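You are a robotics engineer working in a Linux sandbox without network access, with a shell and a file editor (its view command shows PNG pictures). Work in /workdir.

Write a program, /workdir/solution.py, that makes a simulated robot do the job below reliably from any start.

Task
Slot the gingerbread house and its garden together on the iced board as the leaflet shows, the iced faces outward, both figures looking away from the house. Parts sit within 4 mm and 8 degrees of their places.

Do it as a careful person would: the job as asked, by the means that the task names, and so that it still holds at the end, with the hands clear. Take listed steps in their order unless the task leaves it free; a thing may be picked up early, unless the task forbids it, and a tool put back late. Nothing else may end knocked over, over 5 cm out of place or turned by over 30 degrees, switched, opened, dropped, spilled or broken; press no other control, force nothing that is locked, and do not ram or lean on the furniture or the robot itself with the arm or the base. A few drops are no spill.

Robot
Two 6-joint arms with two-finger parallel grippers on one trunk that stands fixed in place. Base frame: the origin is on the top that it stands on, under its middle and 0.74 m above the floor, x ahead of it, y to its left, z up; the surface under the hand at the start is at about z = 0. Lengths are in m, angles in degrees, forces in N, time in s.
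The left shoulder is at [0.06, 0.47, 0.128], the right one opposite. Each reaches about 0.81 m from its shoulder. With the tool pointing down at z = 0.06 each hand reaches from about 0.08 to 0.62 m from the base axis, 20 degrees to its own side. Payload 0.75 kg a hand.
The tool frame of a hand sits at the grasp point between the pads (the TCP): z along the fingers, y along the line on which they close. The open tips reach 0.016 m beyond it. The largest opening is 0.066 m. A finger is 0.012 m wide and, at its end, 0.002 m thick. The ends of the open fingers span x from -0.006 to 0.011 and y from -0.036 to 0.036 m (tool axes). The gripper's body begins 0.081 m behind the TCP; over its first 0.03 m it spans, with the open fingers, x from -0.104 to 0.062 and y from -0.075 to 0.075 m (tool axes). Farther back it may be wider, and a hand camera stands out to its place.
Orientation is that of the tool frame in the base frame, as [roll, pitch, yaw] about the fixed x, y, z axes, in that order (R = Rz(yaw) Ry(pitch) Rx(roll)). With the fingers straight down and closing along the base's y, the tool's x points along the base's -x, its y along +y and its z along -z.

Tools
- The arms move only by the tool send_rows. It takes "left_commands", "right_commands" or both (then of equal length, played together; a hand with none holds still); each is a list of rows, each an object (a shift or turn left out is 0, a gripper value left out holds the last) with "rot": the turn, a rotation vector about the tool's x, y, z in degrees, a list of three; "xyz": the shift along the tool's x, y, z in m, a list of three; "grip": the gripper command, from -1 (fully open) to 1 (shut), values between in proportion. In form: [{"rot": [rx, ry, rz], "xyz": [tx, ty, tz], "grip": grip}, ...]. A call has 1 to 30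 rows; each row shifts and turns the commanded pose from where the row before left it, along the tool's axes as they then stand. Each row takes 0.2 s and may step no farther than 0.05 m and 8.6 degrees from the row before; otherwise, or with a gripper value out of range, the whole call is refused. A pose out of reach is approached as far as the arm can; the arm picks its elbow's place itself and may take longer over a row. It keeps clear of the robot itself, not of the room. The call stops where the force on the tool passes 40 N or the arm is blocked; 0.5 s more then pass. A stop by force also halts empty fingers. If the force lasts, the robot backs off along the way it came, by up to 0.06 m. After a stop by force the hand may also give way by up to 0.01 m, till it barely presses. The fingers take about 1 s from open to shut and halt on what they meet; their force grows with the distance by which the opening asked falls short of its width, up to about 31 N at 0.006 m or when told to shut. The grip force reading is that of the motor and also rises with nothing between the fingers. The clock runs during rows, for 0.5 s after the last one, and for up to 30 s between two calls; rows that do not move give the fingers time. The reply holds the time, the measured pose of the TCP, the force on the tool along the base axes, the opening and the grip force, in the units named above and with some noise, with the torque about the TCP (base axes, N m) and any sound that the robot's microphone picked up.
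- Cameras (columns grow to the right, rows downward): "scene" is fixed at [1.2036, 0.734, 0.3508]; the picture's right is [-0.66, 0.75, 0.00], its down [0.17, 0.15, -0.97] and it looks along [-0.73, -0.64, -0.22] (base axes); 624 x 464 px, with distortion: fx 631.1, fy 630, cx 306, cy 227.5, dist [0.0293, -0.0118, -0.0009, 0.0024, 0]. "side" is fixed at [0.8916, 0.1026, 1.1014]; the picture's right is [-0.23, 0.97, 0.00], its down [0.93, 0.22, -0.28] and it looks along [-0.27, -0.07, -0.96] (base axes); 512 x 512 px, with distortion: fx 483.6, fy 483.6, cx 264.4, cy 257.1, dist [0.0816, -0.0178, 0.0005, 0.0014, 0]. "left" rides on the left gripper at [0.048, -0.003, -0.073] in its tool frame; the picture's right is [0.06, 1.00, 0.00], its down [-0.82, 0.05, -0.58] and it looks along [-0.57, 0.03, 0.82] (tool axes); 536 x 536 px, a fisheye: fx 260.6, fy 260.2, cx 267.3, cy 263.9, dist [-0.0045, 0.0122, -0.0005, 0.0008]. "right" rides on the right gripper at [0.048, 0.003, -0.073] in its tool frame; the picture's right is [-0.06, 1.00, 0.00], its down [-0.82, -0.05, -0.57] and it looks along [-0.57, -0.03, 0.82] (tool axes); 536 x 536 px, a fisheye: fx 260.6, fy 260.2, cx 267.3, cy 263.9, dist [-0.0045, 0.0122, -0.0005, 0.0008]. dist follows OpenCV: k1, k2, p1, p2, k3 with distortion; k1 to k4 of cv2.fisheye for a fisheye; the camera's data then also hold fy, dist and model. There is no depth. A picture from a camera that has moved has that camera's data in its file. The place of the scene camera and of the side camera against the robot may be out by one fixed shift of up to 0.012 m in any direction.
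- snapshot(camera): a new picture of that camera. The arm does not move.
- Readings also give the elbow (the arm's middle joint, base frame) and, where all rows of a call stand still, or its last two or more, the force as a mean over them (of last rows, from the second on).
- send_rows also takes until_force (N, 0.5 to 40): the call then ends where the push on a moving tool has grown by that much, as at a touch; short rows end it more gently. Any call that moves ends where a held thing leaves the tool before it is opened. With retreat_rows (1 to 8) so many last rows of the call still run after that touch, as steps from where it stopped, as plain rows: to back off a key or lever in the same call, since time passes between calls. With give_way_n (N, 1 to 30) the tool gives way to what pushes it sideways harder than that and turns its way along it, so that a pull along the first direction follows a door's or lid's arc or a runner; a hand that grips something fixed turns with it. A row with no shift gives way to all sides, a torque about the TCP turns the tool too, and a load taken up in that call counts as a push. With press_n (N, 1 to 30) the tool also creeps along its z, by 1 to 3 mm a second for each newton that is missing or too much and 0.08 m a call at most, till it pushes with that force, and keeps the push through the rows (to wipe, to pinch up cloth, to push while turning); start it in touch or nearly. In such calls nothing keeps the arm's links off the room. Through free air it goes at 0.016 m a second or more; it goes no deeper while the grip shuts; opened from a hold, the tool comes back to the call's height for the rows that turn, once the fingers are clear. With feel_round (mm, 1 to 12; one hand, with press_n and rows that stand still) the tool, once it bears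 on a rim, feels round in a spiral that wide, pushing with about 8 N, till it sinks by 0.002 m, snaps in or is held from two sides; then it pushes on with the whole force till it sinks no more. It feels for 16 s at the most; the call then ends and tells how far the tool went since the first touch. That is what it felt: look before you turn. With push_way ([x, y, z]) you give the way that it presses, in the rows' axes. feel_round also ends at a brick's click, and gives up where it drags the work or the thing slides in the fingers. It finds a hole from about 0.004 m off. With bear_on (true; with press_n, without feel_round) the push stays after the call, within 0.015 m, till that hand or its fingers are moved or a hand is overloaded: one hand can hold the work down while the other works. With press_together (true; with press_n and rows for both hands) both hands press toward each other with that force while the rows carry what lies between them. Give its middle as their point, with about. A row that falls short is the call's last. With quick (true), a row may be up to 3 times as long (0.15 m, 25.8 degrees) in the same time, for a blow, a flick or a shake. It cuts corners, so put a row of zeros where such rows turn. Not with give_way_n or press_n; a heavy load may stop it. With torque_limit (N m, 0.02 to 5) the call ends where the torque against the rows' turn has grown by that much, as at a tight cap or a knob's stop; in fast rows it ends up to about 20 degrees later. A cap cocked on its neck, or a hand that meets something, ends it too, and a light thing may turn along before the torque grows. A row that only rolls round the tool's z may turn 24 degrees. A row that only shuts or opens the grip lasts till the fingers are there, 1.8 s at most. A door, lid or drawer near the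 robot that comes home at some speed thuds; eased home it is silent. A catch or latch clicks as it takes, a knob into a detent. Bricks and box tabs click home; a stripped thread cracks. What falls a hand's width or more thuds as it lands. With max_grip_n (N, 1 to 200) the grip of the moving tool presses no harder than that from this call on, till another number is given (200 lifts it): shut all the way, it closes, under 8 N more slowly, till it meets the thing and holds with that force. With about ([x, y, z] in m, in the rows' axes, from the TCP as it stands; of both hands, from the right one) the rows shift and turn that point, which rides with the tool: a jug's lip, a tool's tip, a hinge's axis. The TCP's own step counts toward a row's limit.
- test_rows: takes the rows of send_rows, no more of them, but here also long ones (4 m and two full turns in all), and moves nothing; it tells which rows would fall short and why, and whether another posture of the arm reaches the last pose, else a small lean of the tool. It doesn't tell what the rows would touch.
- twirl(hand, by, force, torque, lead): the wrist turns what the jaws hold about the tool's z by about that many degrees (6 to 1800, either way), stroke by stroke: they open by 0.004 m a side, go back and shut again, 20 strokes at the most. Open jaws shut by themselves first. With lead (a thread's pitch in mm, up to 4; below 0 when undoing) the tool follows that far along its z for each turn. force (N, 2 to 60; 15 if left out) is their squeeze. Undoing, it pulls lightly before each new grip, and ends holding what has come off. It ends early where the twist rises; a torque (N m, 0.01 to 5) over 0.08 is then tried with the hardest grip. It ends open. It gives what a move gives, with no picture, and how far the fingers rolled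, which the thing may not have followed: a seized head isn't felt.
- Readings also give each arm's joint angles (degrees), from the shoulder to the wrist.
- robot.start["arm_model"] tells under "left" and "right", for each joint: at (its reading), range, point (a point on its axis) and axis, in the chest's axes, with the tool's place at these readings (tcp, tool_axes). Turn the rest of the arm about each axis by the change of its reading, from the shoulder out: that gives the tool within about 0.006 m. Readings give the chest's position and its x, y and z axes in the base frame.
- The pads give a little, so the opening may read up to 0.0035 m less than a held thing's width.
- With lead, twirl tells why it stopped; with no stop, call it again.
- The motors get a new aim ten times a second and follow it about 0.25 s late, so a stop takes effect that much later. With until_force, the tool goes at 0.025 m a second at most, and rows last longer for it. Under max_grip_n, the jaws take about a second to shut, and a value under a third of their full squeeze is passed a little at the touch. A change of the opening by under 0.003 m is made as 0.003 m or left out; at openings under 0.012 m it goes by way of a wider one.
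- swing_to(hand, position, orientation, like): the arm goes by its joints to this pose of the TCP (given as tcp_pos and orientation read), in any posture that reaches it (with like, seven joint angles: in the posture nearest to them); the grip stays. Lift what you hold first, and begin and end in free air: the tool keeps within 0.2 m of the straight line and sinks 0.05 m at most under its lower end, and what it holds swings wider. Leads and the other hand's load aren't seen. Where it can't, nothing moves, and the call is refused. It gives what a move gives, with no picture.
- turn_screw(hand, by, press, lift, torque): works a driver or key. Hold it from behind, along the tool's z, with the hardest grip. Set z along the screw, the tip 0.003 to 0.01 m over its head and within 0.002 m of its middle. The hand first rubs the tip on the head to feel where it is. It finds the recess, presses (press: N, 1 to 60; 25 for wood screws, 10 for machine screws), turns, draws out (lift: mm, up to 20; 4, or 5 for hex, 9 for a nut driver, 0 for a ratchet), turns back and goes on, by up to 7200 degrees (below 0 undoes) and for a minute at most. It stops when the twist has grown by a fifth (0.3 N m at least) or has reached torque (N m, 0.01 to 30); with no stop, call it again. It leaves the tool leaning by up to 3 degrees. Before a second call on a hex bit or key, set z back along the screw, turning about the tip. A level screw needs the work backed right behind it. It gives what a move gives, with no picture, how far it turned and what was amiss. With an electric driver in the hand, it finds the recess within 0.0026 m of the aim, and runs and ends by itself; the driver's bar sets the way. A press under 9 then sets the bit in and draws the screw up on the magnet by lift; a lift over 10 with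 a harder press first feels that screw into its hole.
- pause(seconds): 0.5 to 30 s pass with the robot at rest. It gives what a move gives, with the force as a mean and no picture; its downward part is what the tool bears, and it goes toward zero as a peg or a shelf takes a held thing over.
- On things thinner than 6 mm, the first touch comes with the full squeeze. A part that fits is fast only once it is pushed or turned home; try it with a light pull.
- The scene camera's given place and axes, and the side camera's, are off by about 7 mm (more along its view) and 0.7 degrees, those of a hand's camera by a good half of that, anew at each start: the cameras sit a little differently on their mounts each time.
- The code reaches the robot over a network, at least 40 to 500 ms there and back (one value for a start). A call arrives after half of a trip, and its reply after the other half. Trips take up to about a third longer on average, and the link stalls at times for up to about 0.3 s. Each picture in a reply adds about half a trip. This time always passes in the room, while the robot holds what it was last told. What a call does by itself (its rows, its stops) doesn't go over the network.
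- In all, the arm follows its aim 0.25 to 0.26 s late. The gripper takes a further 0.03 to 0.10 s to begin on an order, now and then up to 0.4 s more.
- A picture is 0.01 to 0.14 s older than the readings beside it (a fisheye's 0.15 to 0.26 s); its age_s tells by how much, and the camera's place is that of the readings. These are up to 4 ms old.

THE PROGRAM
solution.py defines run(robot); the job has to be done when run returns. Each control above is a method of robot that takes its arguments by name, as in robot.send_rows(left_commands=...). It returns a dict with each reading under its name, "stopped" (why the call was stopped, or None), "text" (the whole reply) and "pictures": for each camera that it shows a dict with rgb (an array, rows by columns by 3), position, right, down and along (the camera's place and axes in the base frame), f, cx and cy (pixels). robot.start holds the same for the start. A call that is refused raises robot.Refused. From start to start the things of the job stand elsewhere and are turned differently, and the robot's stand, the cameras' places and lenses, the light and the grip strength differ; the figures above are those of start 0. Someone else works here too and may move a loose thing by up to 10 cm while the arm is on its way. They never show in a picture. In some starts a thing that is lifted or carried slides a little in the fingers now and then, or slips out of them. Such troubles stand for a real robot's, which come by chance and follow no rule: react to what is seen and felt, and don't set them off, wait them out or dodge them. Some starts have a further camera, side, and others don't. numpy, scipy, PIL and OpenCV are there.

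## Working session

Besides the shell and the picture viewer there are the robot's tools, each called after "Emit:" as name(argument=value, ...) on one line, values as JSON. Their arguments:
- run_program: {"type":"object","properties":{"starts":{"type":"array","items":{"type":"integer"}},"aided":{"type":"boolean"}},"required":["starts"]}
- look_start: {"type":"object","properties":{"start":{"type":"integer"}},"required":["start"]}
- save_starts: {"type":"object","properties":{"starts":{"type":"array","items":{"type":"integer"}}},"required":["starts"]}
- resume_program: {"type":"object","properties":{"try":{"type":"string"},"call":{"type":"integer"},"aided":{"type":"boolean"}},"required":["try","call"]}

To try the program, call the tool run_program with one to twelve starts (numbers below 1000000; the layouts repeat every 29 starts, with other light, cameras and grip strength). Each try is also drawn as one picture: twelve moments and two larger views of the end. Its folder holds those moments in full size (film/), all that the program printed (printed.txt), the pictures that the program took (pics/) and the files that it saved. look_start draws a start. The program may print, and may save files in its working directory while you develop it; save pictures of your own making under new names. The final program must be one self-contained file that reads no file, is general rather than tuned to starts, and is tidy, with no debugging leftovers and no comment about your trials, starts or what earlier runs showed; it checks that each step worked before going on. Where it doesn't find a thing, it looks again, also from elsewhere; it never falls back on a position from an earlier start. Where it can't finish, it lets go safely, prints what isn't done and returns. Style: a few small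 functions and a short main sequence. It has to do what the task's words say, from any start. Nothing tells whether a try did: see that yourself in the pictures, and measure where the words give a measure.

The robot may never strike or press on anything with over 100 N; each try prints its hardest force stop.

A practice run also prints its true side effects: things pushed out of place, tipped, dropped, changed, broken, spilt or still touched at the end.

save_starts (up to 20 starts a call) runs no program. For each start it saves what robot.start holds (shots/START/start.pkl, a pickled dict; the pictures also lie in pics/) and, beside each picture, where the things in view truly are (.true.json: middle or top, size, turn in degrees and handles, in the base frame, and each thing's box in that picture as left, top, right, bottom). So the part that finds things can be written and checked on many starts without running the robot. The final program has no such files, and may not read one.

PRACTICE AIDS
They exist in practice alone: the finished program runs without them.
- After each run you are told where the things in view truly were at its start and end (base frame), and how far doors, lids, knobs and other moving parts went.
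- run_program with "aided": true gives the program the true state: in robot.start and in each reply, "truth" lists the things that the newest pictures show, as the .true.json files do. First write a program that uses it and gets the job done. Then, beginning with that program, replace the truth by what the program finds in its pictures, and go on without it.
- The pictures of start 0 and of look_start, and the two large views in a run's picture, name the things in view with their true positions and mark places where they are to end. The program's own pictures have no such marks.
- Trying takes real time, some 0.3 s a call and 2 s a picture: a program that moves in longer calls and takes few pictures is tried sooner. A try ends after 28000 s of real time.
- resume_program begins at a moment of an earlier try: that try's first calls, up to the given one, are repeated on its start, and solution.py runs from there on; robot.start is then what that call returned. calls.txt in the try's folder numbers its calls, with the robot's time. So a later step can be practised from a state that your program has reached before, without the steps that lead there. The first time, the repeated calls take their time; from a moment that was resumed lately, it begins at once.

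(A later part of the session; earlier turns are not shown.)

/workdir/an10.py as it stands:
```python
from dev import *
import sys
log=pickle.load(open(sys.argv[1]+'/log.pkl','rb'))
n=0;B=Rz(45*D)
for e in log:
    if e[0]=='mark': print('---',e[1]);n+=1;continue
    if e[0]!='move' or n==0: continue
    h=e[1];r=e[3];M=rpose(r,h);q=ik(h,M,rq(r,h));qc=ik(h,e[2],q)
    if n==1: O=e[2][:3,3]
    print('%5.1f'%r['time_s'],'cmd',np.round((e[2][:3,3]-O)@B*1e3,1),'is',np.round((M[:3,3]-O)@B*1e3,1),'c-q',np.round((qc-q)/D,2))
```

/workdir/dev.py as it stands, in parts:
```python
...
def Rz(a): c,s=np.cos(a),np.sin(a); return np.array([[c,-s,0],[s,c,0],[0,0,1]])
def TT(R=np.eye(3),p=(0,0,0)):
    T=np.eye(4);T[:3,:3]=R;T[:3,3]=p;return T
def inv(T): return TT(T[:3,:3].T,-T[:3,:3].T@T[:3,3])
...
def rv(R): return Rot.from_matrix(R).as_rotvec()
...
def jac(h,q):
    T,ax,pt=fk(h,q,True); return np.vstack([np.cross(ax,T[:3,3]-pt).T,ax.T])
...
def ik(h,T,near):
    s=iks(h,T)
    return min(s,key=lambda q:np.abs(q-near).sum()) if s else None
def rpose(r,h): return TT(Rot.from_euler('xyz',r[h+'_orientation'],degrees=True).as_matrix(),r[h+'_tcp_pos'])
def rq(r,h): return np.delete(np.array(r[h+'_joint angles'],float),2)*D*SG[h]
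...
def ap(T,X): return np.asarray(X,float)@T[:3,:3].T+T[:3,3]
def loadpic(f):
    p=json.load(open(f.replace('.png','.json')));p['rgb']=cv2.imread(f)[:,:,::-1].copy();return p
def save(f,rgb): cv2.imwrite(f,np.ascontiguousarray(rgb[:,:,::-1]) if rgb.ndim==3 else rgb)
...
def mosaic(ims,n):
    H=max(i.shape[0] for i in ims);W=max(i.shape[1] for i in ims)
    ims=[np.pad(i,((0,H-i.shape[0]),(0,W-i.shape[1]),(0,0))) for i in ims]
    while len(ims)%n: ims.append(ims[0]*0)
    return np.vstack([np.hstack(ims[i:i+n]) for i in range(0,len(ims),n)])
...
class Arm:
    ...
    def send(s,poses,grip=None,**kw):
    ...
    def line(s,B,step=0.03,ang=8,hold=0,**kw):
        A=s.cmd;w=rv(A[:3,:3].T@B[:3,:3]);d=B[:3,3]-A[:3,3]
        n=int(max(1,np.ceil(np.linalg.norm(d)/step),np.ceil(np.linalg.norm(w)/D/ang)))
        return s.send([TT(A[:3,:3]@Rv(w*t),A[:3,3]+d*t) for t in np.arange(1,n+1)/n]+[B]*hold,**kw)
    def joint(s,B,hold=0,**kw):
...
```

```bash
cd /workdir && python an10.py runs/010_start0
```

```text
--- still
  7.2 cmd [0. 0. 0.] is [ 0.8 -0.9  5.4] c-q [ 0.13  0.37  0.26 -0.13 -0.06  0.03]
  8.1 cmd [0. 0. 0.] is [ 0.8 -0.9  5. ] c-q [ 0.14  0.38  0.16 -0.14  0.02  0.06]
  8.9 cmd [0. 0. 0.] is [ 0.9 -0.7  4.8] c-q [ 0.1   0.35  0.19 -0.13  0.03  0.04]
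--- tiny
  9.7 cmd [0. 0. 0.] is [ 0.8 -0.7  4.5] c-q [ 0.1   0.25  0.33 -0.08 -0.14 -0.03]
 10.5 cmd [0. 0. 0.] is [ 0.8 -0.9  4.3] c-q [ 0.12  0.25  0.3  -0.09 -0.11 -0.  ]
 11.3 cmd [0. 0. 0.] is [ 0.6 -0.9  4.1] c-q [ 0.13  0.29  0.18 -0.1  -0.04  0.03]
 12.1 cmd [0. 0. 0.] is [ 0.6 -1.   3.9] c-q [ 0.13  0.31  0.11 -0.1   0.01  0.05]
 12.9 cmd [0. 0. 0.] is [ 0.5 -1.1  3.7] c-q [ 0.14  0.32  0.05 -0.11  0.05  0.07]
 13.7 cmd [0. 0. 0.] is [ 0.7 -1.   3.4] c-q [ 0.15  0.2   0.22 -0.16 -0.07  0.05]
 14.5 cmd [0. 0. 0.] is [ 0.6 -1.1  3.2] c-q [ 0.16  0.21  0.15 -0.17 -0.02  0.07]
 15.3 cmd [0. 0. 0.] is [ 0.6 -1.1  3. ] c-q [ 0.15  0.23  0.09 -0.14  0.05 -0.03]
 16.3 cmd [ 0.  0. 40.] is [-0.2 -0.8 37.1] c-q [ 0.18  0.09 -0.76 -0.34  0.61  0.23]
 17.2 cmd [0. 0. 0.] is [ 1.5 -1.4  6.1] c-q [ 0.14  0.21  0.7   0.02 -0.36 -0.16]
--- down .5
 18.1 cmd [ 0.   0.  -0.5] is [ 1.3 -1.5  4.9] c-q [ 0.18  0.17  0.65 -0.05 -0.36 -0.12]
 18.8 cmd [ 0.  0. -1.] is [ 1.3 -1.1  3.6] c-q [ 0.14  0.17  0.49 -0.06 -0.2  -0.12]
 19.6 cmd [ 0.   0.  -1.5] is [ 1.1 -1.1  3.3] c-q [ 0.14  0.21  0.46 -0.06 -0.2  -0.12]
 20.4 cmd [ 0.  0. -2.] is [ 1.  -1.4  2.2] c-q [ 0.16  0.13  0.52 -0.02 -0.32 -0.14]
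 21.2 cmd [ 0.   0.  -2.5] is [ 0.8 -1.4  0.7] c-q [ 0.15  0.16  0.26 -0.01 -0.08 -0.19]
 22.0 cmd [ 0.  0. -3.] is [ 0.4 -1.3  0.1] c-q [ 0.14  0.25  0.1  -0.05 -0.02 -0.07]
 22.8 cmd [ 0.   0.  -3.5] is [ 0.4 -1.2 -0.2] c-q [ 0.16  0.2   0.22 -0.09 -0.18 -0.1 ]
 23.6 cmd [ 0.  0. -4.] is [ 0.5 -1.2 -0.3] c-q [ 0.14  0.24  0.22 -0.03 -0.14 -0.11]
 24.4 cmd [ 0.   0.  -4.5] is [ 0.3 -1.1 -1.6] c-q [ 0.15  0.21  0.12 -0.1  -0.1  -0.08]
 25.3 cmd [ 0.  0. -5.] is [ 0.1 -1.1 -1.9] c-q [ 0.15  0.25  0.09 -0.1  -0.11 -0.08]
 26.1 cmd [ 0.   0.  -5.5] is [ 0.2 -1.1 -2. ] c-q [ 0.14  0.25  0.18 -0.09 -0.18 -0.12]
 26.9 cmd [ 0.  0. -6.] is [ 0.1 -1.1 -3.7] c-q [ 0.14  0.26 -0.07 -0.08  0.07 -0.15]
 27.6 cmd [ 0.   0.  -6.5] is [ 0.1 -1.1 -3.9] c-q [ 0.14  0.26 -0.02 -0.08  0.02 -0.17]
 28.4 cmd [ 0.  0. -7.] is [ 0.1 -1.1 -4. ] c-q [ 0.14  0.27  0.04 -0.07 -0.05 -0.19]
 29.2 cmd [ 0.   0.  -7.5] is [ 0.6 -1.1 -4.1] c-q [ 0.12  0.25  0.16 -0.01 -0.05 -0.22]
 30.0 cmd [ 0.  0. -8.] is [ 0.8 -1.  -4.1] c-q [ 0.1   0.19  0.35  0.01 -0.18 -0.27]
 31.0 cmd [ 0.  0. 40.] is [ 1.4 -0.4 41.2] c-q [ 0.14 -0.08  0.26 -0.31  0.14  0.08]
 32.0 cmd [0. 0. 0.] is [ 2.6 -1.1  7.4] c-q [ 0.13  0.03  1.23 -0.02 -0.59 -0.12]
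--- down 2
 32.8 cmd [ 0.  0. -2.] is [ 2.4 -1.1  4.8] c-q [ 0.13  0.11  0.98 -0.01 -0.4  -0.18]
 33.6 cmd [ 0.  0. -4.] is [ 1.5 -1.1 -0.4] c-q [ 0.14  0.06  0.5  -0.09 -0.15 -0.2 ]
 34.4 cmd [ 0.  0. -6.] is [ 1.3 -1.1 -1.8] c-q [ 0.12  0.05  0.65 -0.   -0.36 -0.2 ]
 35.2 cmd [ 0.  0. -8.] is [ 2.1 -1.  -1.9] c-q [ 0.12  0.14  0.8  -0.04 -0.3  -0.26]
 36.0 cmd [  0.   0. -10.] is [ 1.  -1.3 -6.2] c-q [ 0.16  0.2   0.29 -0.1  -0.1  -0.16]
 36.8 cmd [  0.   0. -12.] is [ 0.5 -0.9 -8.6] c-q [ 0.12  0.23  0.18 -0.06 -0.11 -0.02]
 37.6 cmd [  0.   0. -14.] is [ 0.9 -1.1 -9.2] c-q [ 0.14  0.27  0.35 -0.09 -0.19  0.  ]
 38.4 cmd [  0.   0. -16.] is [  1.1  -1.  -10.1] c-q [ 0.13  0.38  0.34 -0.09 -0.13 -0.09]
 39.1 cmd [  0.   0. -18.] is [  1.2  -1.1 -12.6] c-q [ 0.13  0.38  0.26 -0.07 -0.01 -0.16]
 39.9 cmd [  0.   0. -20.] is [  1.2  -1.1 -13.5] c-q [ 0.13  0.44  0.35 -0.06 -0.14  0.01]
--- tan
 40.7 cmd [ -0.    0.4 -20. ] is [  0.9  -1.1 -14.3] c-q [ 0.2   0.42  0.24 -0.14 -0.11  0.1 ]
 41.5 cmd [ -0.    0.8 -20. ] is [  0.9  -1.1 -14.5] c-q [ 0.24  0.41  0.21 -0.16 -0.09  0.16]
 42.3 cmd [ -0.    1.2 -20. ] is [  1.1  -0.9 -14.9] c-q [ 0.26  0.39  0.18 -0.14 -0.01  0.09]
 43.1 cmd [ -0.    1.6 -20. ] is [  1.   -0.9 -15.3] c-q [ 0.29  0.39  0.1  -0.16  0.06  0.15]
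 43.9 cmd [ -0.   2. -20.] is [  0.8  -0.9 -15.7] c-q [ 0.34  0.41 -0.01 -0.18  0.14  0.22]
 44.7 cmd [ -0.    2.4 -20. ] is [  0.6  -0.  -15.5] c-q [ 0.3   0.46 -0.07 -0.2   0.12  0.29]
 45.5 cmd [ -0.    2.8 -20. ] is [  0.6   0.2 -15.6] c-q [ 0.32  0.44 -0.06 -0.21  0.12  0.31]
 46.3 cmd [ -0.    3.2 -20. ] is [  0.6   1.5 -15.9] c-q [ 0.24  0.37  0.02 -0.23  0.06  0.21]
 47.1 cmd [ -0.    3.6 -20. ] is [  0.6   1.8 -16. ] c-q [ 0.27  0.35  0.04 -0.27  0.03  0.34]
 47.9 cmd [ -0.   4. -20.] is [  0.6   1.8 -16.2] c-q [ 0.3   0.36 -0.02 -0.28  0.06  0.39]
 48.6 cmd [ -0.    4.4 -20. ] is [  0.6   1.9 -16.3] c-q [ 0.31  0.3   0.09 -0.18 -0.03  0.35]
 49.4 cmd [ -0.    4.8 -20. ] is [  0.8   2.3 -16.6] c-q [ 0.33  0.32 -0.02 -0.27  0.13  0.33]
--- -tan
 50.2 cmd [ -0.    4.4 -20. ] is [  0.8   2.6 -16.7] c-q [ 0.24  0.21  0.17 -0.19 -0.07  0.16]
 51.0 cmd [ -0.   4. -20.] is [  0.8   2.7 -16.9] c-q [ 0.19  0.19  0.17 -0.18 -0.03  0.11]
 51.8 cmd [ -0.    3.6 -20. ] is [  0.8   2.7 -17. ] c-q [ 0.14  0.18  0.16 -0.17 -0.01  0.07]
 52.6 cmd [ -0.    3.2 -20. ] is [  0.8   2.7 -17.1] c-q [ 0.09  0.2   0.12 -0.16  0.04  0.03]
 53.4 cmd [ -0.    2.8 -20. ] is [  0.4   2.5 -17.8] c-q [ 0.1   0.21 -0.03 -0.22  0.09  0.06]
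 54.2 cmd [ -0.    2.4 -20. ] is [  0.4   2.5 -18. ] c-q [ 0.06  0.2  -0.06 -0.22  0.13  0.02]
 55.0 cmd [ -0.   2. -20.] is [  0.4   2.3 -18.1] c-q [-0.    0.16  0.02 -0.1   0.06 -0.09]
 55.8 cmd [ -0.    1.6 -20. ] is [  0.3   2.2 -18.3] c-q [-0.04  0.17 -0.04 -0.1   0.12 -0.11]
 56.6 cmd [ -0.    1.2 -20. ] is [  0.2   2.7 -18.5] c-q [-0.14  0.18 -0.09 -0.08  0.19 -0.2 ]
 57.4 cmd [ -0.    0.8 -20. ] is [  0.2   1.6 -18.7] c-q [-0.06  0.18 -0.12 -0.1   0.2  -0.11]
 58.2 cmd [ -0.    0.4 -20. ] is [  0.1   1.5 -18.9] c-q [-0.09  0.19 -0.18 -0.1   0.25 -0.13]
 59.0 cmd [  0.   0. -20.] is [  0.1   1.5 -19. ] c-q [-0.13  0.2  -0.22 -0.09  0.29 -0.16]
 59.8 cmd [  0.   -0.4 -20. ] is [  0.2   0.1 -19.1] c-q [-0.02  0.16 -0.17 -0.12  0.25 -0.05]
 60.5 cmd [  0.   -0.8 -20. ] is [  0.2  -0.2 -19.2] c-q [-0.03  0.16 -0.19 -0.12  0.27 -0.05]
--- rad
 61.3 cmd [  0.4  -0.8 -20. ] is [  0.3  -0.9 -19.4] c-q [ 0.04  0.23 -0.35 -0.15  0.34  0.04]
 62.1 cmd [  0.8  -0.8 -20. ] is [  0.5  -1.4 -19.3] c-q [ 0.09  0.28 -0.41 -0.16  0.34  0.11]
 63.0 cmd [  1.2  -0.8 -20. ] is [  0.5  -1.4 -19.3] c-q [ 0.09  0.37 -0.58 -0.17  0.41  0.13]
 63.7 cmd [  1.6  -0.8 -20. ] is [  0.5  -1.2 -19. ] c-q [ 0.08  0.48 -0.71 -0.17  0.44  0.12]
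 64.5 cmd [  2.   -0.8 -20. ] is [  0.6  -1.2 -19. ] c-q [ 0.06  0.6  -0.93 -0.13  0.62  0.14]
 65.5 cmd [  2.4  -0.8 -20. ] is [  1.7  -1.3 -17.1] c-q [ 0.09  0.71 -0.82 -0.2   0.66  0.21]
 66.2 cmd [  2.8  -0.8 -20. ] is [  1.8  -1.2 -17. ] c-q [ 0.08  0.8  -0.94 -0.2   0.7   0.22]
 67.0 cmd [  3.2  -0.8 -20. ] is [  1.9  -1.2 -16.9] c-q [ 0.08  0.86 -1.04 -0.21  0.73  0.22]
 67.8 cmd [  3.6  -0.8 -20. ] is [  2.1  -1.1 -16.6] c-q [ 0.07  0.92 -1.08 -0.2   0.72  0.21]
 68.6 cmd [  4.   -0.8 -20. ] is [  2.2  -1.2 -16.7] c-q [ 0.08  0.99 -1.24 -0.21  0.79  0.24]
 69.4 cmd [  4.4  -0.8 -20. ] is [  3.5  -1.4 -16.5] c-q [ 0.1   0.78 -0.82 -0.2   0.59  0.21]
 70.2 cmd [  4.8  -0.8 -20. ] is [  3.6  -1.5 -16.4] c-q [ 0.11  0.86 -0.95 -0.2   0.63  0.23]
--- -rad
 71.0 cmd [  4.4  -0.8 -20. ] is [  3.7  -1.5 -16.4] c-q [ 0.11  0.73 -0.71 -0.19  0.54  0.2 ]
 71.8 cmd [  4.   -0.8 -20. ] is [  3.8  -1.6 -16.4] c-q [ 0.12  0.61 -0.51 -0.18  0.45  0.18]
 72.6 cmd [  3.6  -0.8 -20. ] is [  4.   -1.6 -16.4] c-q [ 0.12  0.48 -0.28 -0.17  0.36  0.15]
 73.4 cmd [  3.2  -0.8 -20. ] is [  3.9  -1.6 -16.4] c-q [ 0.13  0.4  -0.14 -0.17  0.29  0.14]
 74.2 cmd [  2.8  -0.8 -20. ] is [  3.9  -1.6 -16.7] c-q [ 0.13  0.3  -0.01 -0.17  0.27  0.14]
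 75.0 cmd [  2.4  -0.8 -20. ] is [  2.8  -1.4 -18.7] c-q [ 0.1   0.12 -0.03 -0.17  0.09  0.15]
 75.8 cmd [  2.   -0.8 -20. ] is [  2.5  -1.4 -19.2] c-q [ 0.11  0.06 -0.01 -0.17  0.14  0.17]
 76.6 cmd [  1.6  -0.8 -20. ] is [  2.5  -1.5 -19.6] c-q [ 0.13 -0.08  0.15 -0.2   0.05  0.06]
 77.3 cmd [  1.2  -0.8 -20. ] is [  2.4  -1.6 -19.8] c-q [ 0.14 -0.16  0.26 -0.2   0.02  0.06]
 78.1 cmd [  0.8  -0.8 -20. ] is [  1.7  -1.4 -21.1] c-q [ 0.11 -0.23  0.17 -0.16  0.06  0.03]
 78.9 cmd [  0.4  -0.8 -20. ] is [  1.6  -1.4 -21.3] c-q [ 0.11 -0.3   0.25 -0.16  0.05  0.03]
 79.7 cmd [  0.   -0.8 -20. ] is [  0.8  -1.8 -22.4] c-q [ 0.16 -0.41  0.27 -0.19 -0.09  0.04]
 80.7 cmd [ -0.4  -0.8 -20. ] is [  0.7  -1.6 -22.7] c-q [ 0.11 -0.54  0.45 -0.07 -0.18 -0.07]
 81.5 cmd [ -0.8  -0.8 -20. ] is [ -0.   -1.6 -24. ] c-q [ 0.13 -0.58  0.27 -0.15 -0.06 -0.  ]
--- dither
 82.7 cmd [ 0.  0. 40.] is [ 0.6 -1.2 25.8] c-q [ 0.2  -1.1  -0.64 -0.26  0.55  0.17]
 83.7 cmd [0. 0. 0.] is [ 0.6 -1.  -7. ] c-q [ 0.11 -0.86  0.28 -0.02 -0.15 -0.2 ]
 86.1 cmd [0. 0. 0.] is [ 0.4  0.2 -7.6] c-q [-0.01 -0.85  0.13 -0.03 -0.02 -0.18]
 87.1 cmd [  0.   0. -40.] is [  2.    0.1 -31. ] c-q [ 0.05  0.29  1.11 -0.05 -0.87 -0.29]
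 88.2 cmd [0. 0. 0.] is [  0.1  -0.2 -10.4] c-q [ 0.07 -1.06  0.01 -0.14  0.02  0.13]
 90.6 cmd [0. 0. 0.] is [ 1.1 -0.2 -7.1] c-q [ 0.07 -1.01  0.49 -0.15 -0.21 -0.02]
 91.7 cmd [40. -0.  0.] is [39.7 -0.9  4.4] c-q [ 0.13  0.37  0.09 -0.12 -0.2   0.17]
 92.7 cmd [0. 0. 0.] is [  2.7  -1.6 -18.7] c-q [ 0.13 -2.68  1.46  0.15 -0.72 -0.19]
 95.0 cmd [0. 0. 0.] is [  1.1  -2.1 -13. ] c-q [ 0.21 -1.62  0.56  0.03 -0.29  0.04]
 96.0 cmd [-40.   0.   0.] is [-37.6  -2.5 -15.1] c-q [ 0.19 -2.23  1.06  0.32 -0.57 -0.36]
 97.0 cmd [0. 0. 0.] is [-1.3 -1.4  3.6] c-q [ 0.12  0.68 -0.53  0.06  0.18  0.05]
 99.4 cmd [0. 0. 0.] is [ 0.7 -1.1 -0.8] c-q [ 0.19 -0.24  0.24 -0.22 -0.1   0.07]
100.6 cmd [-0. 40.  0.] is [-1.3 38.8 -1.1] c-q [ 0.19  0.17 -0.5  -0.26  0.08  0.22]
101.7 cmd [0. 0. 0.] is [ 1.4  1.4 -0.7] c-q [-0.14 -0.23  0.23 -0.01  0.2  -0.11]
104.1 cmd [0. 0. 0.] is [-0.6 -0.9 -5.1] c-q [ 0.09 -0.45 -0.09  0.01 -0.1   0.11]
105.1 cmd [  0. -40.   0.] is [ -0.4 -38.7  -3. ] c-q [-0.14 -0.08 -0.41  0.01  0.36 -0.19]
106.1 cmd [0. 0. 0.] is [ 0.2 -1.8 -2.8] c-q [ 0.25 -0.37  0.14 -0.2  -0.15  0.42]
108.5 cmd [0. 0. 0.] is [ 0.9 -0.5 -5.6] c-q [ 0.06 -0.61  0.04 -0.04  0.22  0.08]
--- slow down
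109.5 cmd [ 0.  0. 40.] is [ 0.1 -0.7 28.1] c-q [ 0.08 -0.72 -0.89 -0.07  0.72  0.31]
114.3 cmd [0. 0. 0.] is [-0.6 -0.6 -6.4] c-q [ 0.08 -0.59 -0.09 -0.05 -0.08 -0.11]
115.3 cmd [ 0.  0. 40.] is [-0.   0.1 29.3] c-q [ 0.06 -0.64 -0.84 -0.25  0.65  0.18]
120.1 cmd [0. 0. 0.] is [-1.5 -0.8 -8.2] c-q [ 0.12 -0.47 -0.63 -0.15  0.24  0.04]
121.1 cmd [ 0.  0. 40.] is [-1.6  0.1 24.2] c-q [ 0.09 -0.57 -1.87 -0.35  1.15  0.32]
125.8 cmd [0. 0. 0.] is [ -1.8  -0.9 -10. ] c-q [ 0.1  -0.35 -1.19 -0.11  0.78  0.06]
126.8 cmd [ 0.  0. 40.] is [-3.3 -0.2 19.1] c-q [ 0.09 -0.49 -2.91 -0.3   1.68  0.45]
131.6 cmd [0. 0. 0.] is [ -2.8  -0.9 -11. ] c-q [ 0.1  -0.26 -1.51 -0.12  0.84  0.17]
132.6 cmd [ 0.  0. 40.] is [-3.1 -0.2 20.5] c-q [ 0.09 -0.42 -2.79 -0.33  1.62  0.44]
137.4 cmd [0. 0. 0.] is [ -4.3  -0.9 -13.2] c-q [ 0.12 -0.14 -2.12 -0.18  1.09  0.26]
```

```bash
cd /workdir && tail -4 runs/010_start0/calls.txt | cut -c1-400; python - <<'E'
from dev import *
log=pickle.load(open('runs/010_start0/log.pkl','rb'))
B=Rz(45*D);k=0
for e in log[-30:]:
    if e[0]=='mark': print('---',e[1]);continue
    h=e[1];r=e[3];M=rpose(r,h);q=ik(h,M,rq(r,h));qc=ik(h,e[2],q)
    F=np.array(r[h+'_contact_force']);tau=jac(h,q).T@np.r_[F,r[h+'_torque']]
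    print('%5.1f'%r['time_s'],np.round(q/D,2)[[1,2,4]],'c-q',np.round((qc-q)/D,2)[[1,2,4]],'F',np.round(F@B,1),np.round(np.array(r[h+'_torque'])@B,2),np.round(tau,2), np.round(rv(M[:3,:3]@e[2][:3,:3].T)@B/D,2))
E
```

```text
122 126.8 s send_rows
123 131.6 s send_rows
124 132.6 s send_rows
125 137.4 s send_rows
--- dither
 82.7 [35.87 53.4  76.68] c-q [-1.1  -0.64  0.55] F [-6.5 -0.1 -6.7] [ 0.03 -0.3  -0.03] [ 0.2   3.38  3.23 -0.33  1.28 -0.04] [ 0.22  1.16 -0.16]
 83.7 [35.86 59.72 70.15] c-q [-0.86  0.28 -0.15] F [16.3 -0.9  2.8] [-0.06  0.34  0.04] [-1.26 -1.4  -4.17 -0.01 -2.97  0.03] [ 0.08  0.78 -0.26]
 86.1 [35.85 59.87 70.02] c-q [-0.85  0.13 -0.02] F [-10.5   0.6  -5.6] [-0.04 -0.35 -0.11] [ 0.77  2.94  3.88 -0.24  1.94  0.01] [ 0.08  0.78 -0.16]
 87.1 [36.1  64.17 64.43] c-q [ 0.29  1.11 -0.87] F [2.1 0.1 5.3] [-0.05  0.3   0.06] [ 0.04 -2.81 -2.05  0.24 -0.36  0.01] [ 0.17 -0.5  -0.09]
 88.2 [36.06 59.99 69.98] c-q [-1.06  0.01  0.02] F [-8.6  0.3 -5.6] [ 0.02 -0.32 -0.1 ] [ 0.48  2.99  3.52 -0.24  1.6   0.02] [0.11 1.   0.03]
 90.6 [36.01 59.51 70.21] c-q [-1.01  0.49 -0.21] F [ 2.5 -0.1 -0.8] [ 0.06  0.05 -0.01] [-0.17  0.49 -0.21  0.02 -0.4   0.04] [ 0.16  0.72 -0.05]
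 91.7 [46.92 37.72 79.79] c-q [ 0.37  0.09 -0.2 ] F [-26.    1.   -5.7] [ 0.05 -0.35  0.  ] [ 1.85  3.06  5.78  0.07  4.98 -0.07] [ 0.07 -0.3   0.09]
 92.7 [37.68 58.54 70.72] c-q [-2.68  1.46 -0.72] F [23.8  0.   1.4] [-0.09  0.28  0.07] [-1.05 -1.   -5.45  0.1  -4.4  -0.02] [-0.08  1.97 -0.11]
 95.0 [36.62 59.44 70.29] c-q [-1.62  0.56 -0.29] F [ 8.9 -0.1 -0.3] [0.08 0.14 0.05] [-0.45  0.19 -1.71  0.09 -1.56  0.01] [-0.03  1.33 -0.09]
 96.0 [28.31 73.98 64.67] c-q [-2.23  1.06 -0.57] F [19.  -0.5  0.1] [-0.04  0.31  0.08] [-1.06 -0.05 -4.52  0.06 -3.39 -0.01] [-0.19  1.81 -0.31]
 97.0 [34.32 60.53 69.82] c-q [ 0.68 -0.53  0.18] F [-19.6  -0.2  -3.4] [ 0.06 -0.25 -0.04] [ 0.76  1.64  5.09 -0.23  3.68 -0.01] [-0.07 -0.33 -0.12]
 99.4 [35.24 59.76 70.1 ] c-q [-0.24  0.24 -0.1 ] F [4.2 1.3 3. ] [-0.1   0.42  0.11] [ 0.68 -1.3  -1.51  0.3  -0.49 -0.02] [ 0.21  0.08 -0.12]
100.6 [35.21 59.84 69.11] c-q [ 0.17 -0.5   0.08] F [-9.4 -1.3 -1.3] [0.09 0.16 0.08] [ 0.14  0.93  2.63 -0.12  2.05 -0.01] [ 0.18  0.22 -0.03]
101.7 [35.23 59.77 69.8 ] c-q [-0.23  0.23  0.2 ] F [4.9 1.8 0.7] [-0.09 -0.32 -0.12] [ 0.65 -0.73 -1.6   0.29 -1.28  0.01] [ 0.04 -0.16 -0.02]
104.1 [35.45 60.09 70.1 ] c-q [-0.45 -0.09 -0.1 ] F [-1.7 -0.7 -0.9] [-0.01  0.23  0.08] [-0.24  0.76  0.91 -0.2   0.6  -0.02] [-0.04  0.61  0.04]
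105.1 [35.46 59.75 71.09] c-q [-0.08 -0.41  0.36] F [-14.7   1.8  -5.1] [-0.11 -0.35 -0.12] [ 1.08  2.61  4.58 -0.27  2.74  0.  ] [ 0.04  0.2  -0.14]
106.1 [35.37 59.86 70.15] c-q [-0.37  0.14 -0.15] F [ 3.  -0.6  1.8] [0.08 0.35 0.12] [-0.34 -0.69 -0.92  0.07 -0.3  -0.01] [0.1  0.28 0.16]
108.5 [35.61 59.96 69.78] c-q [-0.61  0.04  0.22] F [12.7  0.4  3.7] [0.1  0.34 0.07] [-0.34 -1.87 -3.69  0.4  -2.27  0.04] [ 0.02  0.33 -0.04]
--- slow down
109.5 [35.48 53.65 76.51] c-q [-0.72 -0.89  0.72] F [-7.6  0.1 -6.3] [ 0.04 -0.3   0.  ] [ 0.45  3.09  3.29 -0.24  1.49 -0.07] [-0.01  0.83  0.03]
114.3 [35.59 60.09 70.08] c-q [-0.59 -0.09 -0.08] F [13.9  0.6  3.4] [-0.1   0.38  0.07] [-0.27 -1.67 -3.81  0.23 -2.45  0.  ] [ 0.08  0.78 -0.16]
115.3 [35.4  53.6  76.58] c-q [-0.64 -0.84  0.65] F [-10.   -0.6  -5.3] [ 0.08 -0.32 -0.04] [ 0.13  2.43  3.36 -0.28  1.87 -0.02] [ 0.21  0.8  -0.05]
120.1 [35.47 60.63 69.76] c-q [-0.47 -0.63  0.24] F [14.4  0.6  3.7] [-0.06  0.41  0.09] [-0.28 -1.84 -4.04  0.3  -2.53  0.  ] [ 0.13  0.86 -0.16]
121.1 [35.34 54.62 76.08] c-q [-0.57 -1.87  1.15] F [-5.6  0.1 -5.3] [ 0.04 -0.33 -0.04] [ 0.27  2.57  2.57 -0.21  1.01 -0.03] [ 0.27  1.25 -0.06]
125.8 [35.35 61.19 69.22] c-q [-0.35 -1.19  0.78] F [14.4 -0.2  2.1] [-0.06  0.38  0.06] [-0.75 -0.98 -3.53  0.08 -2.5   0.02] [ 0.08  0.78 -0.26]
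126.8 [35.25 55.67 75.55] c-q [-0.49 -2.91  1.68] F [-2.7  0.1 -6.3] [ 0.11 -0.31 -0.07] [ 0.14  3.22  2.39 -0.17  0.49  0.02] [ 0.2   1.66 -0.08]
131.6 [35.26 61.51 69.16] c-q [-0.26 -1.51  0.84] F [13.9 -0.4  3.6] [-0.1   0.35  0.08] [-0.79 -1.87 -4.    0.09 -2.51 -0.01] [ 0.05  0.92 -0.17]
132.6 [35.19 55.54 75.61] c-q [-0.42 -2.79  1.62] F [-3.5  0.8 -6.5] [ 0.07 -0.28 -0.07] [ 0.58  3.35  2.65 -0.09  0.7   0.01] [ 0.22  1.52 -0.08]
137.4 [35.14 62.12 68.91] c-q [-0.14 -2.12  1.09] F [17.1  0.6  2.8] [-0.04  0.4   0.04] [-0.45 -1.44 -4.43  0.3  -3.04  0.05] [ 0.08  1.14 -0.17]
```

```bash
cd /workdir && cat > solution.py <<'E'
import sys; sys.path.insert(0,'/workdir')
from dev import *
def run(robot):
    log=[];L=Arm(robot,'left',log);a=Arm(robot,'right',log)
    L.line(TT(L.cmd[:3,:3],[0.33,0.4,0.25]))
    q=np.array([45,35,60,15,70,30])*D;a.joint(q,hold=1);T0=a.cmd.copy()
    rad=np.array([1,1,0])/2**.5;tan=np.array([-1,1,0])/2**.5;up=np.array([0,0,1.])
    def mark(s): log.append(('mark',s))
    def probe():
        r=robot.test_rows(right_commands=[{'xyz':(a.cmd[:3,:3].T@rad*0.2).tolist()}]);print({k:v for k,v in r.items() if k!='pictures'})
    a.line(TT(p=up*0.04)@T0);a.line(T0);mark('cycles');probe()
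    for i in range(6):
        a.line(TT(p=up*0.04)@T0,hold=5);a.line(T0,step=0.002,hold=5)
    probe();mark('one call')
    for i in range(6):
        a.send([TT(p=up*z*1e-3)@T0 for z in [20,40,40,40]+list(range(38,-1,-2))+[0]*5])
    probe();mark('fast')
    for i in range(6):
        a.line(TT(p=up*0.04)@T0,hold=5);a.line(T0,hold=5)
    probe();mark('pause')
    for i in range(6):
        r=robot.pause(seconds=5);log.append(('move','right',a.cmd,{k:v for k,v in r.items() if k!='pictures'},{}))
    mark('zero')
    for i in range(6): a.send([a.cmd]*20)
    probe()
    pickle.dump(log,open('log.pkl','wb'))
E
```

```text
(no output)
```

Emit:
run_program(starts=[0])

```text
start 0: the program ran to its end; ended at 177 s after 51 calls; force stops 0; side effects: none; picture: runs/011_start0/film.png
truly, at the start (base frame, m): iced house board middle [0.527, -0.053, 0.009], turned -92.0 degrees; chocolate door middle [0.609, -0.312, 0.035], turned 76.0 degrees; door gable middle [0.422, -0.379, 0.058], turned 76.0 degrees; window gable middle [0.369, -0.366, 0.058], turned 76.0 degrees; gingerbread man middle [0.654, 0.259, 0.04], turned 95.0 degrees; sugar snowman middle [0.648, 0.329, 0.038], turned 95.0 degrees; gingerbread wall middle [0.476, -0.393, 0.043], turned 76.0 degrees; lower tree half middle [0.503, -0.281, 0.042], turned 76.0 degrees; upper tree half middle [0.45, -0.268, 0.047], turned 76.0 degrees; gingerbread fence middle [0.583, 0.273, 0.031], turned 95.0 degrees; gingerbread wall middle [0.529, -0.406, 0.043], turned 76.0 degrees; lower tree half middle [0.557, -0.294, 0.042], turned 76.0 degrees; upper tree half middle [0.396, -0.255, 0.047], turned 76.0 degrees; gingerbread fence middle [0.574, 0.372, 0.031], turned 95.0 degrees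; gingerbread roof middle [0.507, 0.281, 0.05], turned 95.0 degrees; red lollipop middle [0.345, 0.314, 0.007], turned 6.0 degrees
truly, at the end (base frame, m): iced house board middle [0.527, -0.053, 0.009], turned -92.0 degrees; chocolate door middle [0.609, -0.312, 0.035], turned 76.0 degrees; door gable middle [0.422, -0.379, 0.058], turned 76.0 degrees; window gable middle [0.369, -0.366, 0.058], turned 76.0 degrees; gingerbread man middle [0.654, 0.259, 0.04], turned 95.0 degrees; sugar snowman middle [0.648, 0.329, 0.038], turned 95.0 degrees; gingerbread wall middle [0.476, -0.393, 0.043], turned 76.0 degrees; lower tree half middle [0.503, -0.281, 0.042], turned 76.0 degrees; upper tree half middle [0.45, -0.268, 0.047], turned 76.0 degrees; gingerbread fence middle [0.583, 0.273, 0.031], turned 95.0 degrees; gingerbread wall middle [0.529, -0.406, 0.043], turned 76.0 degrees; lower tree half middle [0.557, -0.294, 0.042], turned 76.0 degrees; upper tree half middle [0.396, -0.255, 0.047], turned 76.0 degrees; gingerbread fence middle [0.574, 0.372, 0.031], turned 95.0 degrees; gingerbread roof middle [0.507, 0.281, 0.05], turned 95.0 degrees; red lollipop middle [0.345, 0.314, 0.007], turned 6.0 degrees
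{'stopped': None, 'text': 'right hand would fall short: row 1 (row 1: the arm is stretched; short by 0.145 m and 0.0 degrees; no clear posture reaches the last pose from here)', 'right hand would fall short': 'row 1 (row 1: the arm is stretched; short by 0.145 m and 0.0 degrees; no clear posture reaches the last pose from here)'}
{'stopped': None, 'text': 'right hand would fall short: row 1 (row 1: the arm is stretched; short by 0.137 m and 0.0 degrees; no clear posture reaches the last pose from here)', 'right hand would fall short': 'row 1 (row 1: the arm is stretched; short by 0.137 m and 0.0 degrees; no clear posture reaches the last pose from here)'}
{'stopped': None, 'text': 'right hand would fall short: row 1 (row 1: the arm is stretched; short by 0.133 m and 0.0 degrees; no clear posture reaches the last pose from here)', 'right hand would fall short': 'row 1 (row 1: the arm is stretched; short by 0.133 m and 0.0 degrees; no clear posture reaches the last pose from here)'}
{'stopped': None, 'text': 'right hand would fall short: row 1 (row 1: the arm is stretched; short by 0.134 m and 0.0 degrees; no clear posture reaches the last pose from here)', 'right hand would fall short': 'row 1 (row 1: the arm is stretched; short by 0.134 m and 0.0 degrees; no clear posture reaches the last pose from here)'}
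{'stopped': None, 'text': 'right hand would fall short: row 1 (row 1: the arm is stretched; short by 0.134 m and 0.0 degrees; no clear posture reaches the last pose from here)', 'right hand would fall short': 'row 1 (row 1: the arm is stretched; short by 0.134 m and 0.0 degrees; no clear posture reaches the last pose from here)'}
```

```bash
cd /workdir && python an10.py runs/011_start0; cut -c1-500 runs/011_start0/printed.txt
```

```text
--- cycles
  8.5 cmd [0. 0. 0.] is [-0.1 -0.5 -0.9] c-q [ 0.08 -0.01 -0.15 -0.09  0.09  0.08]
 14.2 cmd [0. 0. 0.] is [-0.1 -1.   1.3] c-q [ 0.06  0.09  0.11  0.14 -0.17 -0.25]
 16.2 cmd [0. 0. 0.] is [-2.  -0.6 -6.9] c-q [ 0.12 -0.03 -1.17 -0.2   0.45  0.18]
 22.0 cmd [0. 0. 0.] is [-1.6 -0.9 -2.2] c-q [ 0.05  0.08 -0.49  0.12  0.07 -0.21]
 24.0 cmd [0. 0. 0.] is [-1.6 -0.2 -6.7] c-q [ 0.06 -0.06 -1.09 -0.13  0.49  0.13]
 29.8 cmd [0. 0. 0.] is [-2.4 -1.  -4.2] c-q [ 0.05  0.14 -0.94  0.12  0.32 -0.15]
 31.8 cmd [0. 0. 0.] is [ -3.2  -0.4 -12.9] c-q [ 0.06 -0.05 -2.2  -0.14  1.08  0.27]
 37.7 cmd [0. 0. 0.] is [-4.  -0.9 -7.9] c-q [ 0.05  0.26 -1.84  0.04  0.85  0.  ]
 39.7 cmd [0. 0. 0.] is [ -3.4  -0.4 -12.8] c-q [ 0.09  0.1  -2.48 -0.22  1.3   0.48]
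 45.5 cmd [0. 0. 0.] is [-3.9 -1.2 -7.4] c-q [ 0.1   0.35 -1.92 -0.01  0.97  0.09]
 47.5 cmd [0. 0. 0.] is [ -4.5  -0.7 -14.8] c-q [ 0.09  0.29 -3.16 -0.19  1.67  0.47]
 53.3 cmd [0. 0. 0.] is [-5.3 -1.8 -9.1] c-q [ 0.16  0.51 -2.51 -0.05  1.2   0.33]
--- one call
 59.8 cmd [0. 0. 0.] is [ -5.8  -2.1 -10.5] c-q [ 0.19  0.61 -2.94 -0.07  1.55  0.35]
 66.2 cmd [0. 0. 0.] is [ -7.5  -1.9 -14.1] c-q [ 0.16  0.75 -3.85 -0.13  2.11  0.37]
 72.5 cmd [0. 0. 0.] is [ -7.3  -1.4 -12.1] c-q [ 0.1   0.91 -3.77 -0.1   2.08  0.41]
 78.9 cmd [0. 0. 0.] is [ -7.8  -1.1 -12.6] c-q [ 0.07  1.03 -4.07 -0.09  2.29  0.32]
 85.3 cmd [0. 0. 0.] is [ -7.4  -0.9 -11.1] c-q [ 0.06  1.09 -3.92 -0.11  2.22  0.3 ]
 91.7 cmd [0. 0. 0.] is [ -7.6  -0.4 -11.1] c-q [-0.03  1.19 -4.09 -0.04  2.4   0.25]
--- fast
 93.8 cmd [ 0.  0. 40.] is [-8.3  0.6 18.8] c-q [-0.04  1.06 -5.68 -0.29  3.18  0.73]
 95.8 cmd [0. 0. 0.] is [ -8.6  -0.1 -12. ] c-q [-0.05  1.23 -4.3  -0.06  2.35  0.21]
 97.8 cmd [ 0.  0. 40.] is [-8.8  0.7 18.4] c-q [-0.06  1.09 -5.78 -0.23  3.15  0.58]
 99.8 cmd [0. 0. 0.] is [ -8.3   0.1 -10.7] c-q [-0.08  1.37 -4.32 -0.04  2.46  0.22]
101.8 cmd [ 0.  0. 40.] is [-10.    0.7  15.5] c-q [-0.07  1.27 -6.61 -0.24  3.66  0.7 ]
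103.8 cmd [0. 0. 0.] is [ -8.1   0.1 -10.9] c-q [-0.04  1.36 -4.38 -0.15  2.56  0.3 ]
105.8 cmd [ 0.  0. 40.] is [-8.6  1.  20.1] c-q [-0.07  1.28 -5.83 -0.32  3.26  0.73]
107.8 cmd [0. 0. 0.] is [ -8.2   0.3 -10. ] c-q [-0.08  1.45 -4.36 -0.1   2.52  0.35]
109.8 cmd [ 0.  0. 40.] is [-8.3  0.8 20.7] c-q [-0.07  1.28 -5.72 -0.26  3.23  0.71]
111.7 cmd [0. 0. 0.] is [-7.6  0.1 -9.1] c-q [-0.06  1.47 -4.24 -0.11  2.54  0.28]
113.7 cmd [ 0.  0. 40.] is [-9.1  1.  18.9] c-q [-0.11  1.37 -6.19 -0.21  3.51  0.63]
115.7 cmd [0. 0. 0.] is [-6.2  0.3 -4. ] c-q [-0.09  1.54 -3.44 -0.05  2.05  0.13]
--- pause
121.4 cmd [0. 0. 0.] is [-6.4  0.6 -5.3] c-q [-0.12  1.45 -3.51 -0.01  2.08  0.09]
127.0 cmd [0. 0. 0.] is [-6.4  0.8 -6.5] c-q [-0.12  1.37 -3.6  -0.08  2.16  0.11]
132.6 cmd [0. 0. 0.] is [-6.6  0.9 -7.1] c-q [-0.14  1.38 -3.74 -0.09  2.29  0.13]
138.1 cmd [0. 0. 0.] is [-6.6  1.  -7.6] c-q [-0.15  1.38 -3.84 -0.09  2.39  0.15]
143.7 cmd [0. 0. 0.] is [-6.6  1.  -8.2] c-q [-0.13  1.3  -3.81 -0.16  2.35  0.17]
149.3 cmd [0. 0. 0.] is [-6.6  1.  -8.5] c-q [-0.13  1.29 -3.85 -0.16  2.4   0.19]
--- zero
153.9 cmd [0. 0. 0.] is [-6.6  1.  -8.7] c-q [-0.13  1.27 -3.85 -0.16  2.42  0.19]
158.5 cmd [0. 0. 0.] is [-6.5  1.  -8.7] c-q [-0.13  1.25 -3.82 -0.16  2.41  0.19]
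163.1 cmd [0. 0. 0.] is [-6.5  1.  -8.9] c-q [-0.12  1.23 -3.82 -0.19  2.4   0.31]
167.7 cmd [0. 0. 0.] is [-6.5  1.  -9. ] c-q [-0.12  1.22 -3.83 -0.2   2.42  0.32]
172.3 cmd [0. 0. 0.] is [-6.5  1.  -9.2] c-q [-0.15  1.18 -3.77 -0.09  2.36  0.24]
176.8 cmd [0. 0. 0.] is [-6.6  0.9 -9.2] c-q [-0.14  1.2  -3.8  -0.1   2.37  0.25]
{'stopped': None, 'text': 'right hand would fall short: row 1 (row 1: the arm is stretched; short by 0.145 m and 0.0 degrees; no clear posture reaches the last pose from here)', 'right hand would fall short': 'row 1 (row 1: the arm is stretched; short by 0.145 m and 0.0 degrees; no clear posture reaches the last pose from here)'}
{'stopped': None, 'text': 'right hand would fall short: row 1 (row 1: the arm is stretched; short by 0.137 m and 0.0 degrees; no clear posture reaches the last pose from here)', 'right hand would fall short': 'row 1 (row 1: the arm is stretched; short by 0.137 m and 0.0 degrees; no clear posture reaches the last pose from here)'}
{'stopped': None, 'text': 'right hand would fall short: row 1 (row 1: the arm is stretched; short by 0.133 m and 0.0 degrees; no clear posture reaches the last pose from here)', 'right hand would fall short': 'row 1 (row 1: the arm is stretched; short by 0.133 m and 0.0 degrees; no clear posture reaches the last pose from here)'}
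{'stopped': None, 'text': 'right hand would fall short: row 1 (row 1: the arm is stretched; short by 0.134 m and 0.0 degrees; no clear posture reaches the last pose from here)', 'right hand would fall short': 'row 1 (row 1: the arm is stretched; short by 0.134 m and 0.0 degrees; no clear posture reaches the last pose from here)'}
{'stopped': None, 'text': 'right hand would fall short: row 1 (row 1: the arm is stretched; short by 0.134 m and 0.0 degrees; no clear posture reaches the last pose from here)', 'right hand would fall short': 'row 1 (row 1: the arm is stretched; short by 0.134 m and 0.0 degrees; no clear posture reaches the last pose from here)'}
```

```bash
cd /workdir
python - <<'E'
from dev import *
import glob
ims=[cv2.resize(loadpic(f'shots/{s}/pics/000_scene.png')['rgb'],(312,232),interpolation=cv2.INTER_AREA) for s in range(29)]
save('w/m.png',mosaic(ims,6))
for s in range(29):
    th={}
    for f in glob.glob(f'shots/{s}/pics/*.true.json'):
        for t in json.load(open(f))['things']: th[(t['name'],tuple(t['centre']))]=t
    th=list(th.values());out=''
    for ref,sg in (('chocolate door',-1),('gingerbread man',1)):
        r=[t for t in th if t['name']==ref]
        if not r: out+=' (no %s)'%ref;continue
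        r=r[0];P=[t for t in th if t['centre'][1]*sg>0.12 and 'lolli' not in t['name'] and 'board' not in t['name']]
        yaw=np.mean([t['yaw'] for t in P]);Ti=inv(TT(Rz(yaw*D),r['centre']))
        out+=' | %d '%yaw+' '.join(sorted('%s%d,%d'%(t['name'].split()[0][0]+t['name'].split()[-1][0],*np.round(ap(Ti,t['centre'])[:2]*1e3)) for t in P if t is not r))
    if s<12: print(s,out)
E
```

```text
0  | 76 dg-110,165 gw-111,109 gw-111,55 lh4,110 lh5,55 uh4,165 uh4,220 wg-110,220 | 95 gf120,70 gf20,70 gr35,145 ss70,0
1  | 89 dg-110,165 gw-110,110 gw-110,55 lh5,110 lh5,55 uh5,165 uh5,220 wg-110,220 | 78 gf119,70 gf19,70 gr34,145 ss69,0
2  | 98 dg-109,166 gw-110,111 gw-110,56 lh5,110 lh5,56 uh6,166 uh7,220 wg-108,221 | 80 gf120,71 gf19,70 gr34,145 ss70,0
3  | 90 dg-110,166 gw-110,111 gw-110,56 lh5,110 lh5,55 uh5,165 uh5,220 wg-110,221 | 82 gf119,71 gf19,70 gr34,145 ss70,1
4  | 89 dg-111,165 gw-110,55 gw-111,110 lh4,110 lh5,55 uh4,165 uh4,220 wg-111,220 | 98 gf120,70 gf20,70 gr34,145 ss70,0
5  | 90 dg-110,164 gw-110,109 gw-110,54 lh5,110 lh5,55 uh5,165 uh5,220 wg-110,219 | 98 gf121,70 gf21,70 gr37,145 ss71,0
6  | 92 dg-110,165 gw-110,110 gw-110,55 lh5,110 lh5,55 uh5,165 uh5,220 wg-110,220 | 90 gf120,69 gf20,70 gr36,145 ss70,-1
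7  | 90 dg-109,165 gw-110,110 gw-110,55 lh5,110 lh5,55 uh6,165 uh6,220 wg-109,220 | 94 gf120,71 gf20,70 gr34,145 ss70,0
8  | 94 dg-111,164 gw-111,109 gw-111,54 lh5,110 lh5,55 uh3,164 uh3,219 wg-111,219 | 76 gf121,69 gf21,70 gr37,145 ss70,-1
9  | 94 dg-111,165 gw-110,55 gw-111,110 lh5,110 lh5,55 uh4,220 uh5,165 wg-111,220 | 103 gf120,69 gf20,70 gr35,145 ss70,-1
10  | 87 dg-109,167 gw-109,111 gw-110,56 lh5,110 lh5,55 uh6,166 uh6,221 wg-109,221 | 82 gf120,70 gf20,71 gr35,145 ss70,0
11  | 86 dg-109,166 gw-109,111 gw-109,56 lh5,110 lh5,55 uh6,165 uh6,220 wg-109,221 | 93 gf121,70 gf21,70 gr36,145 ss70,0
```

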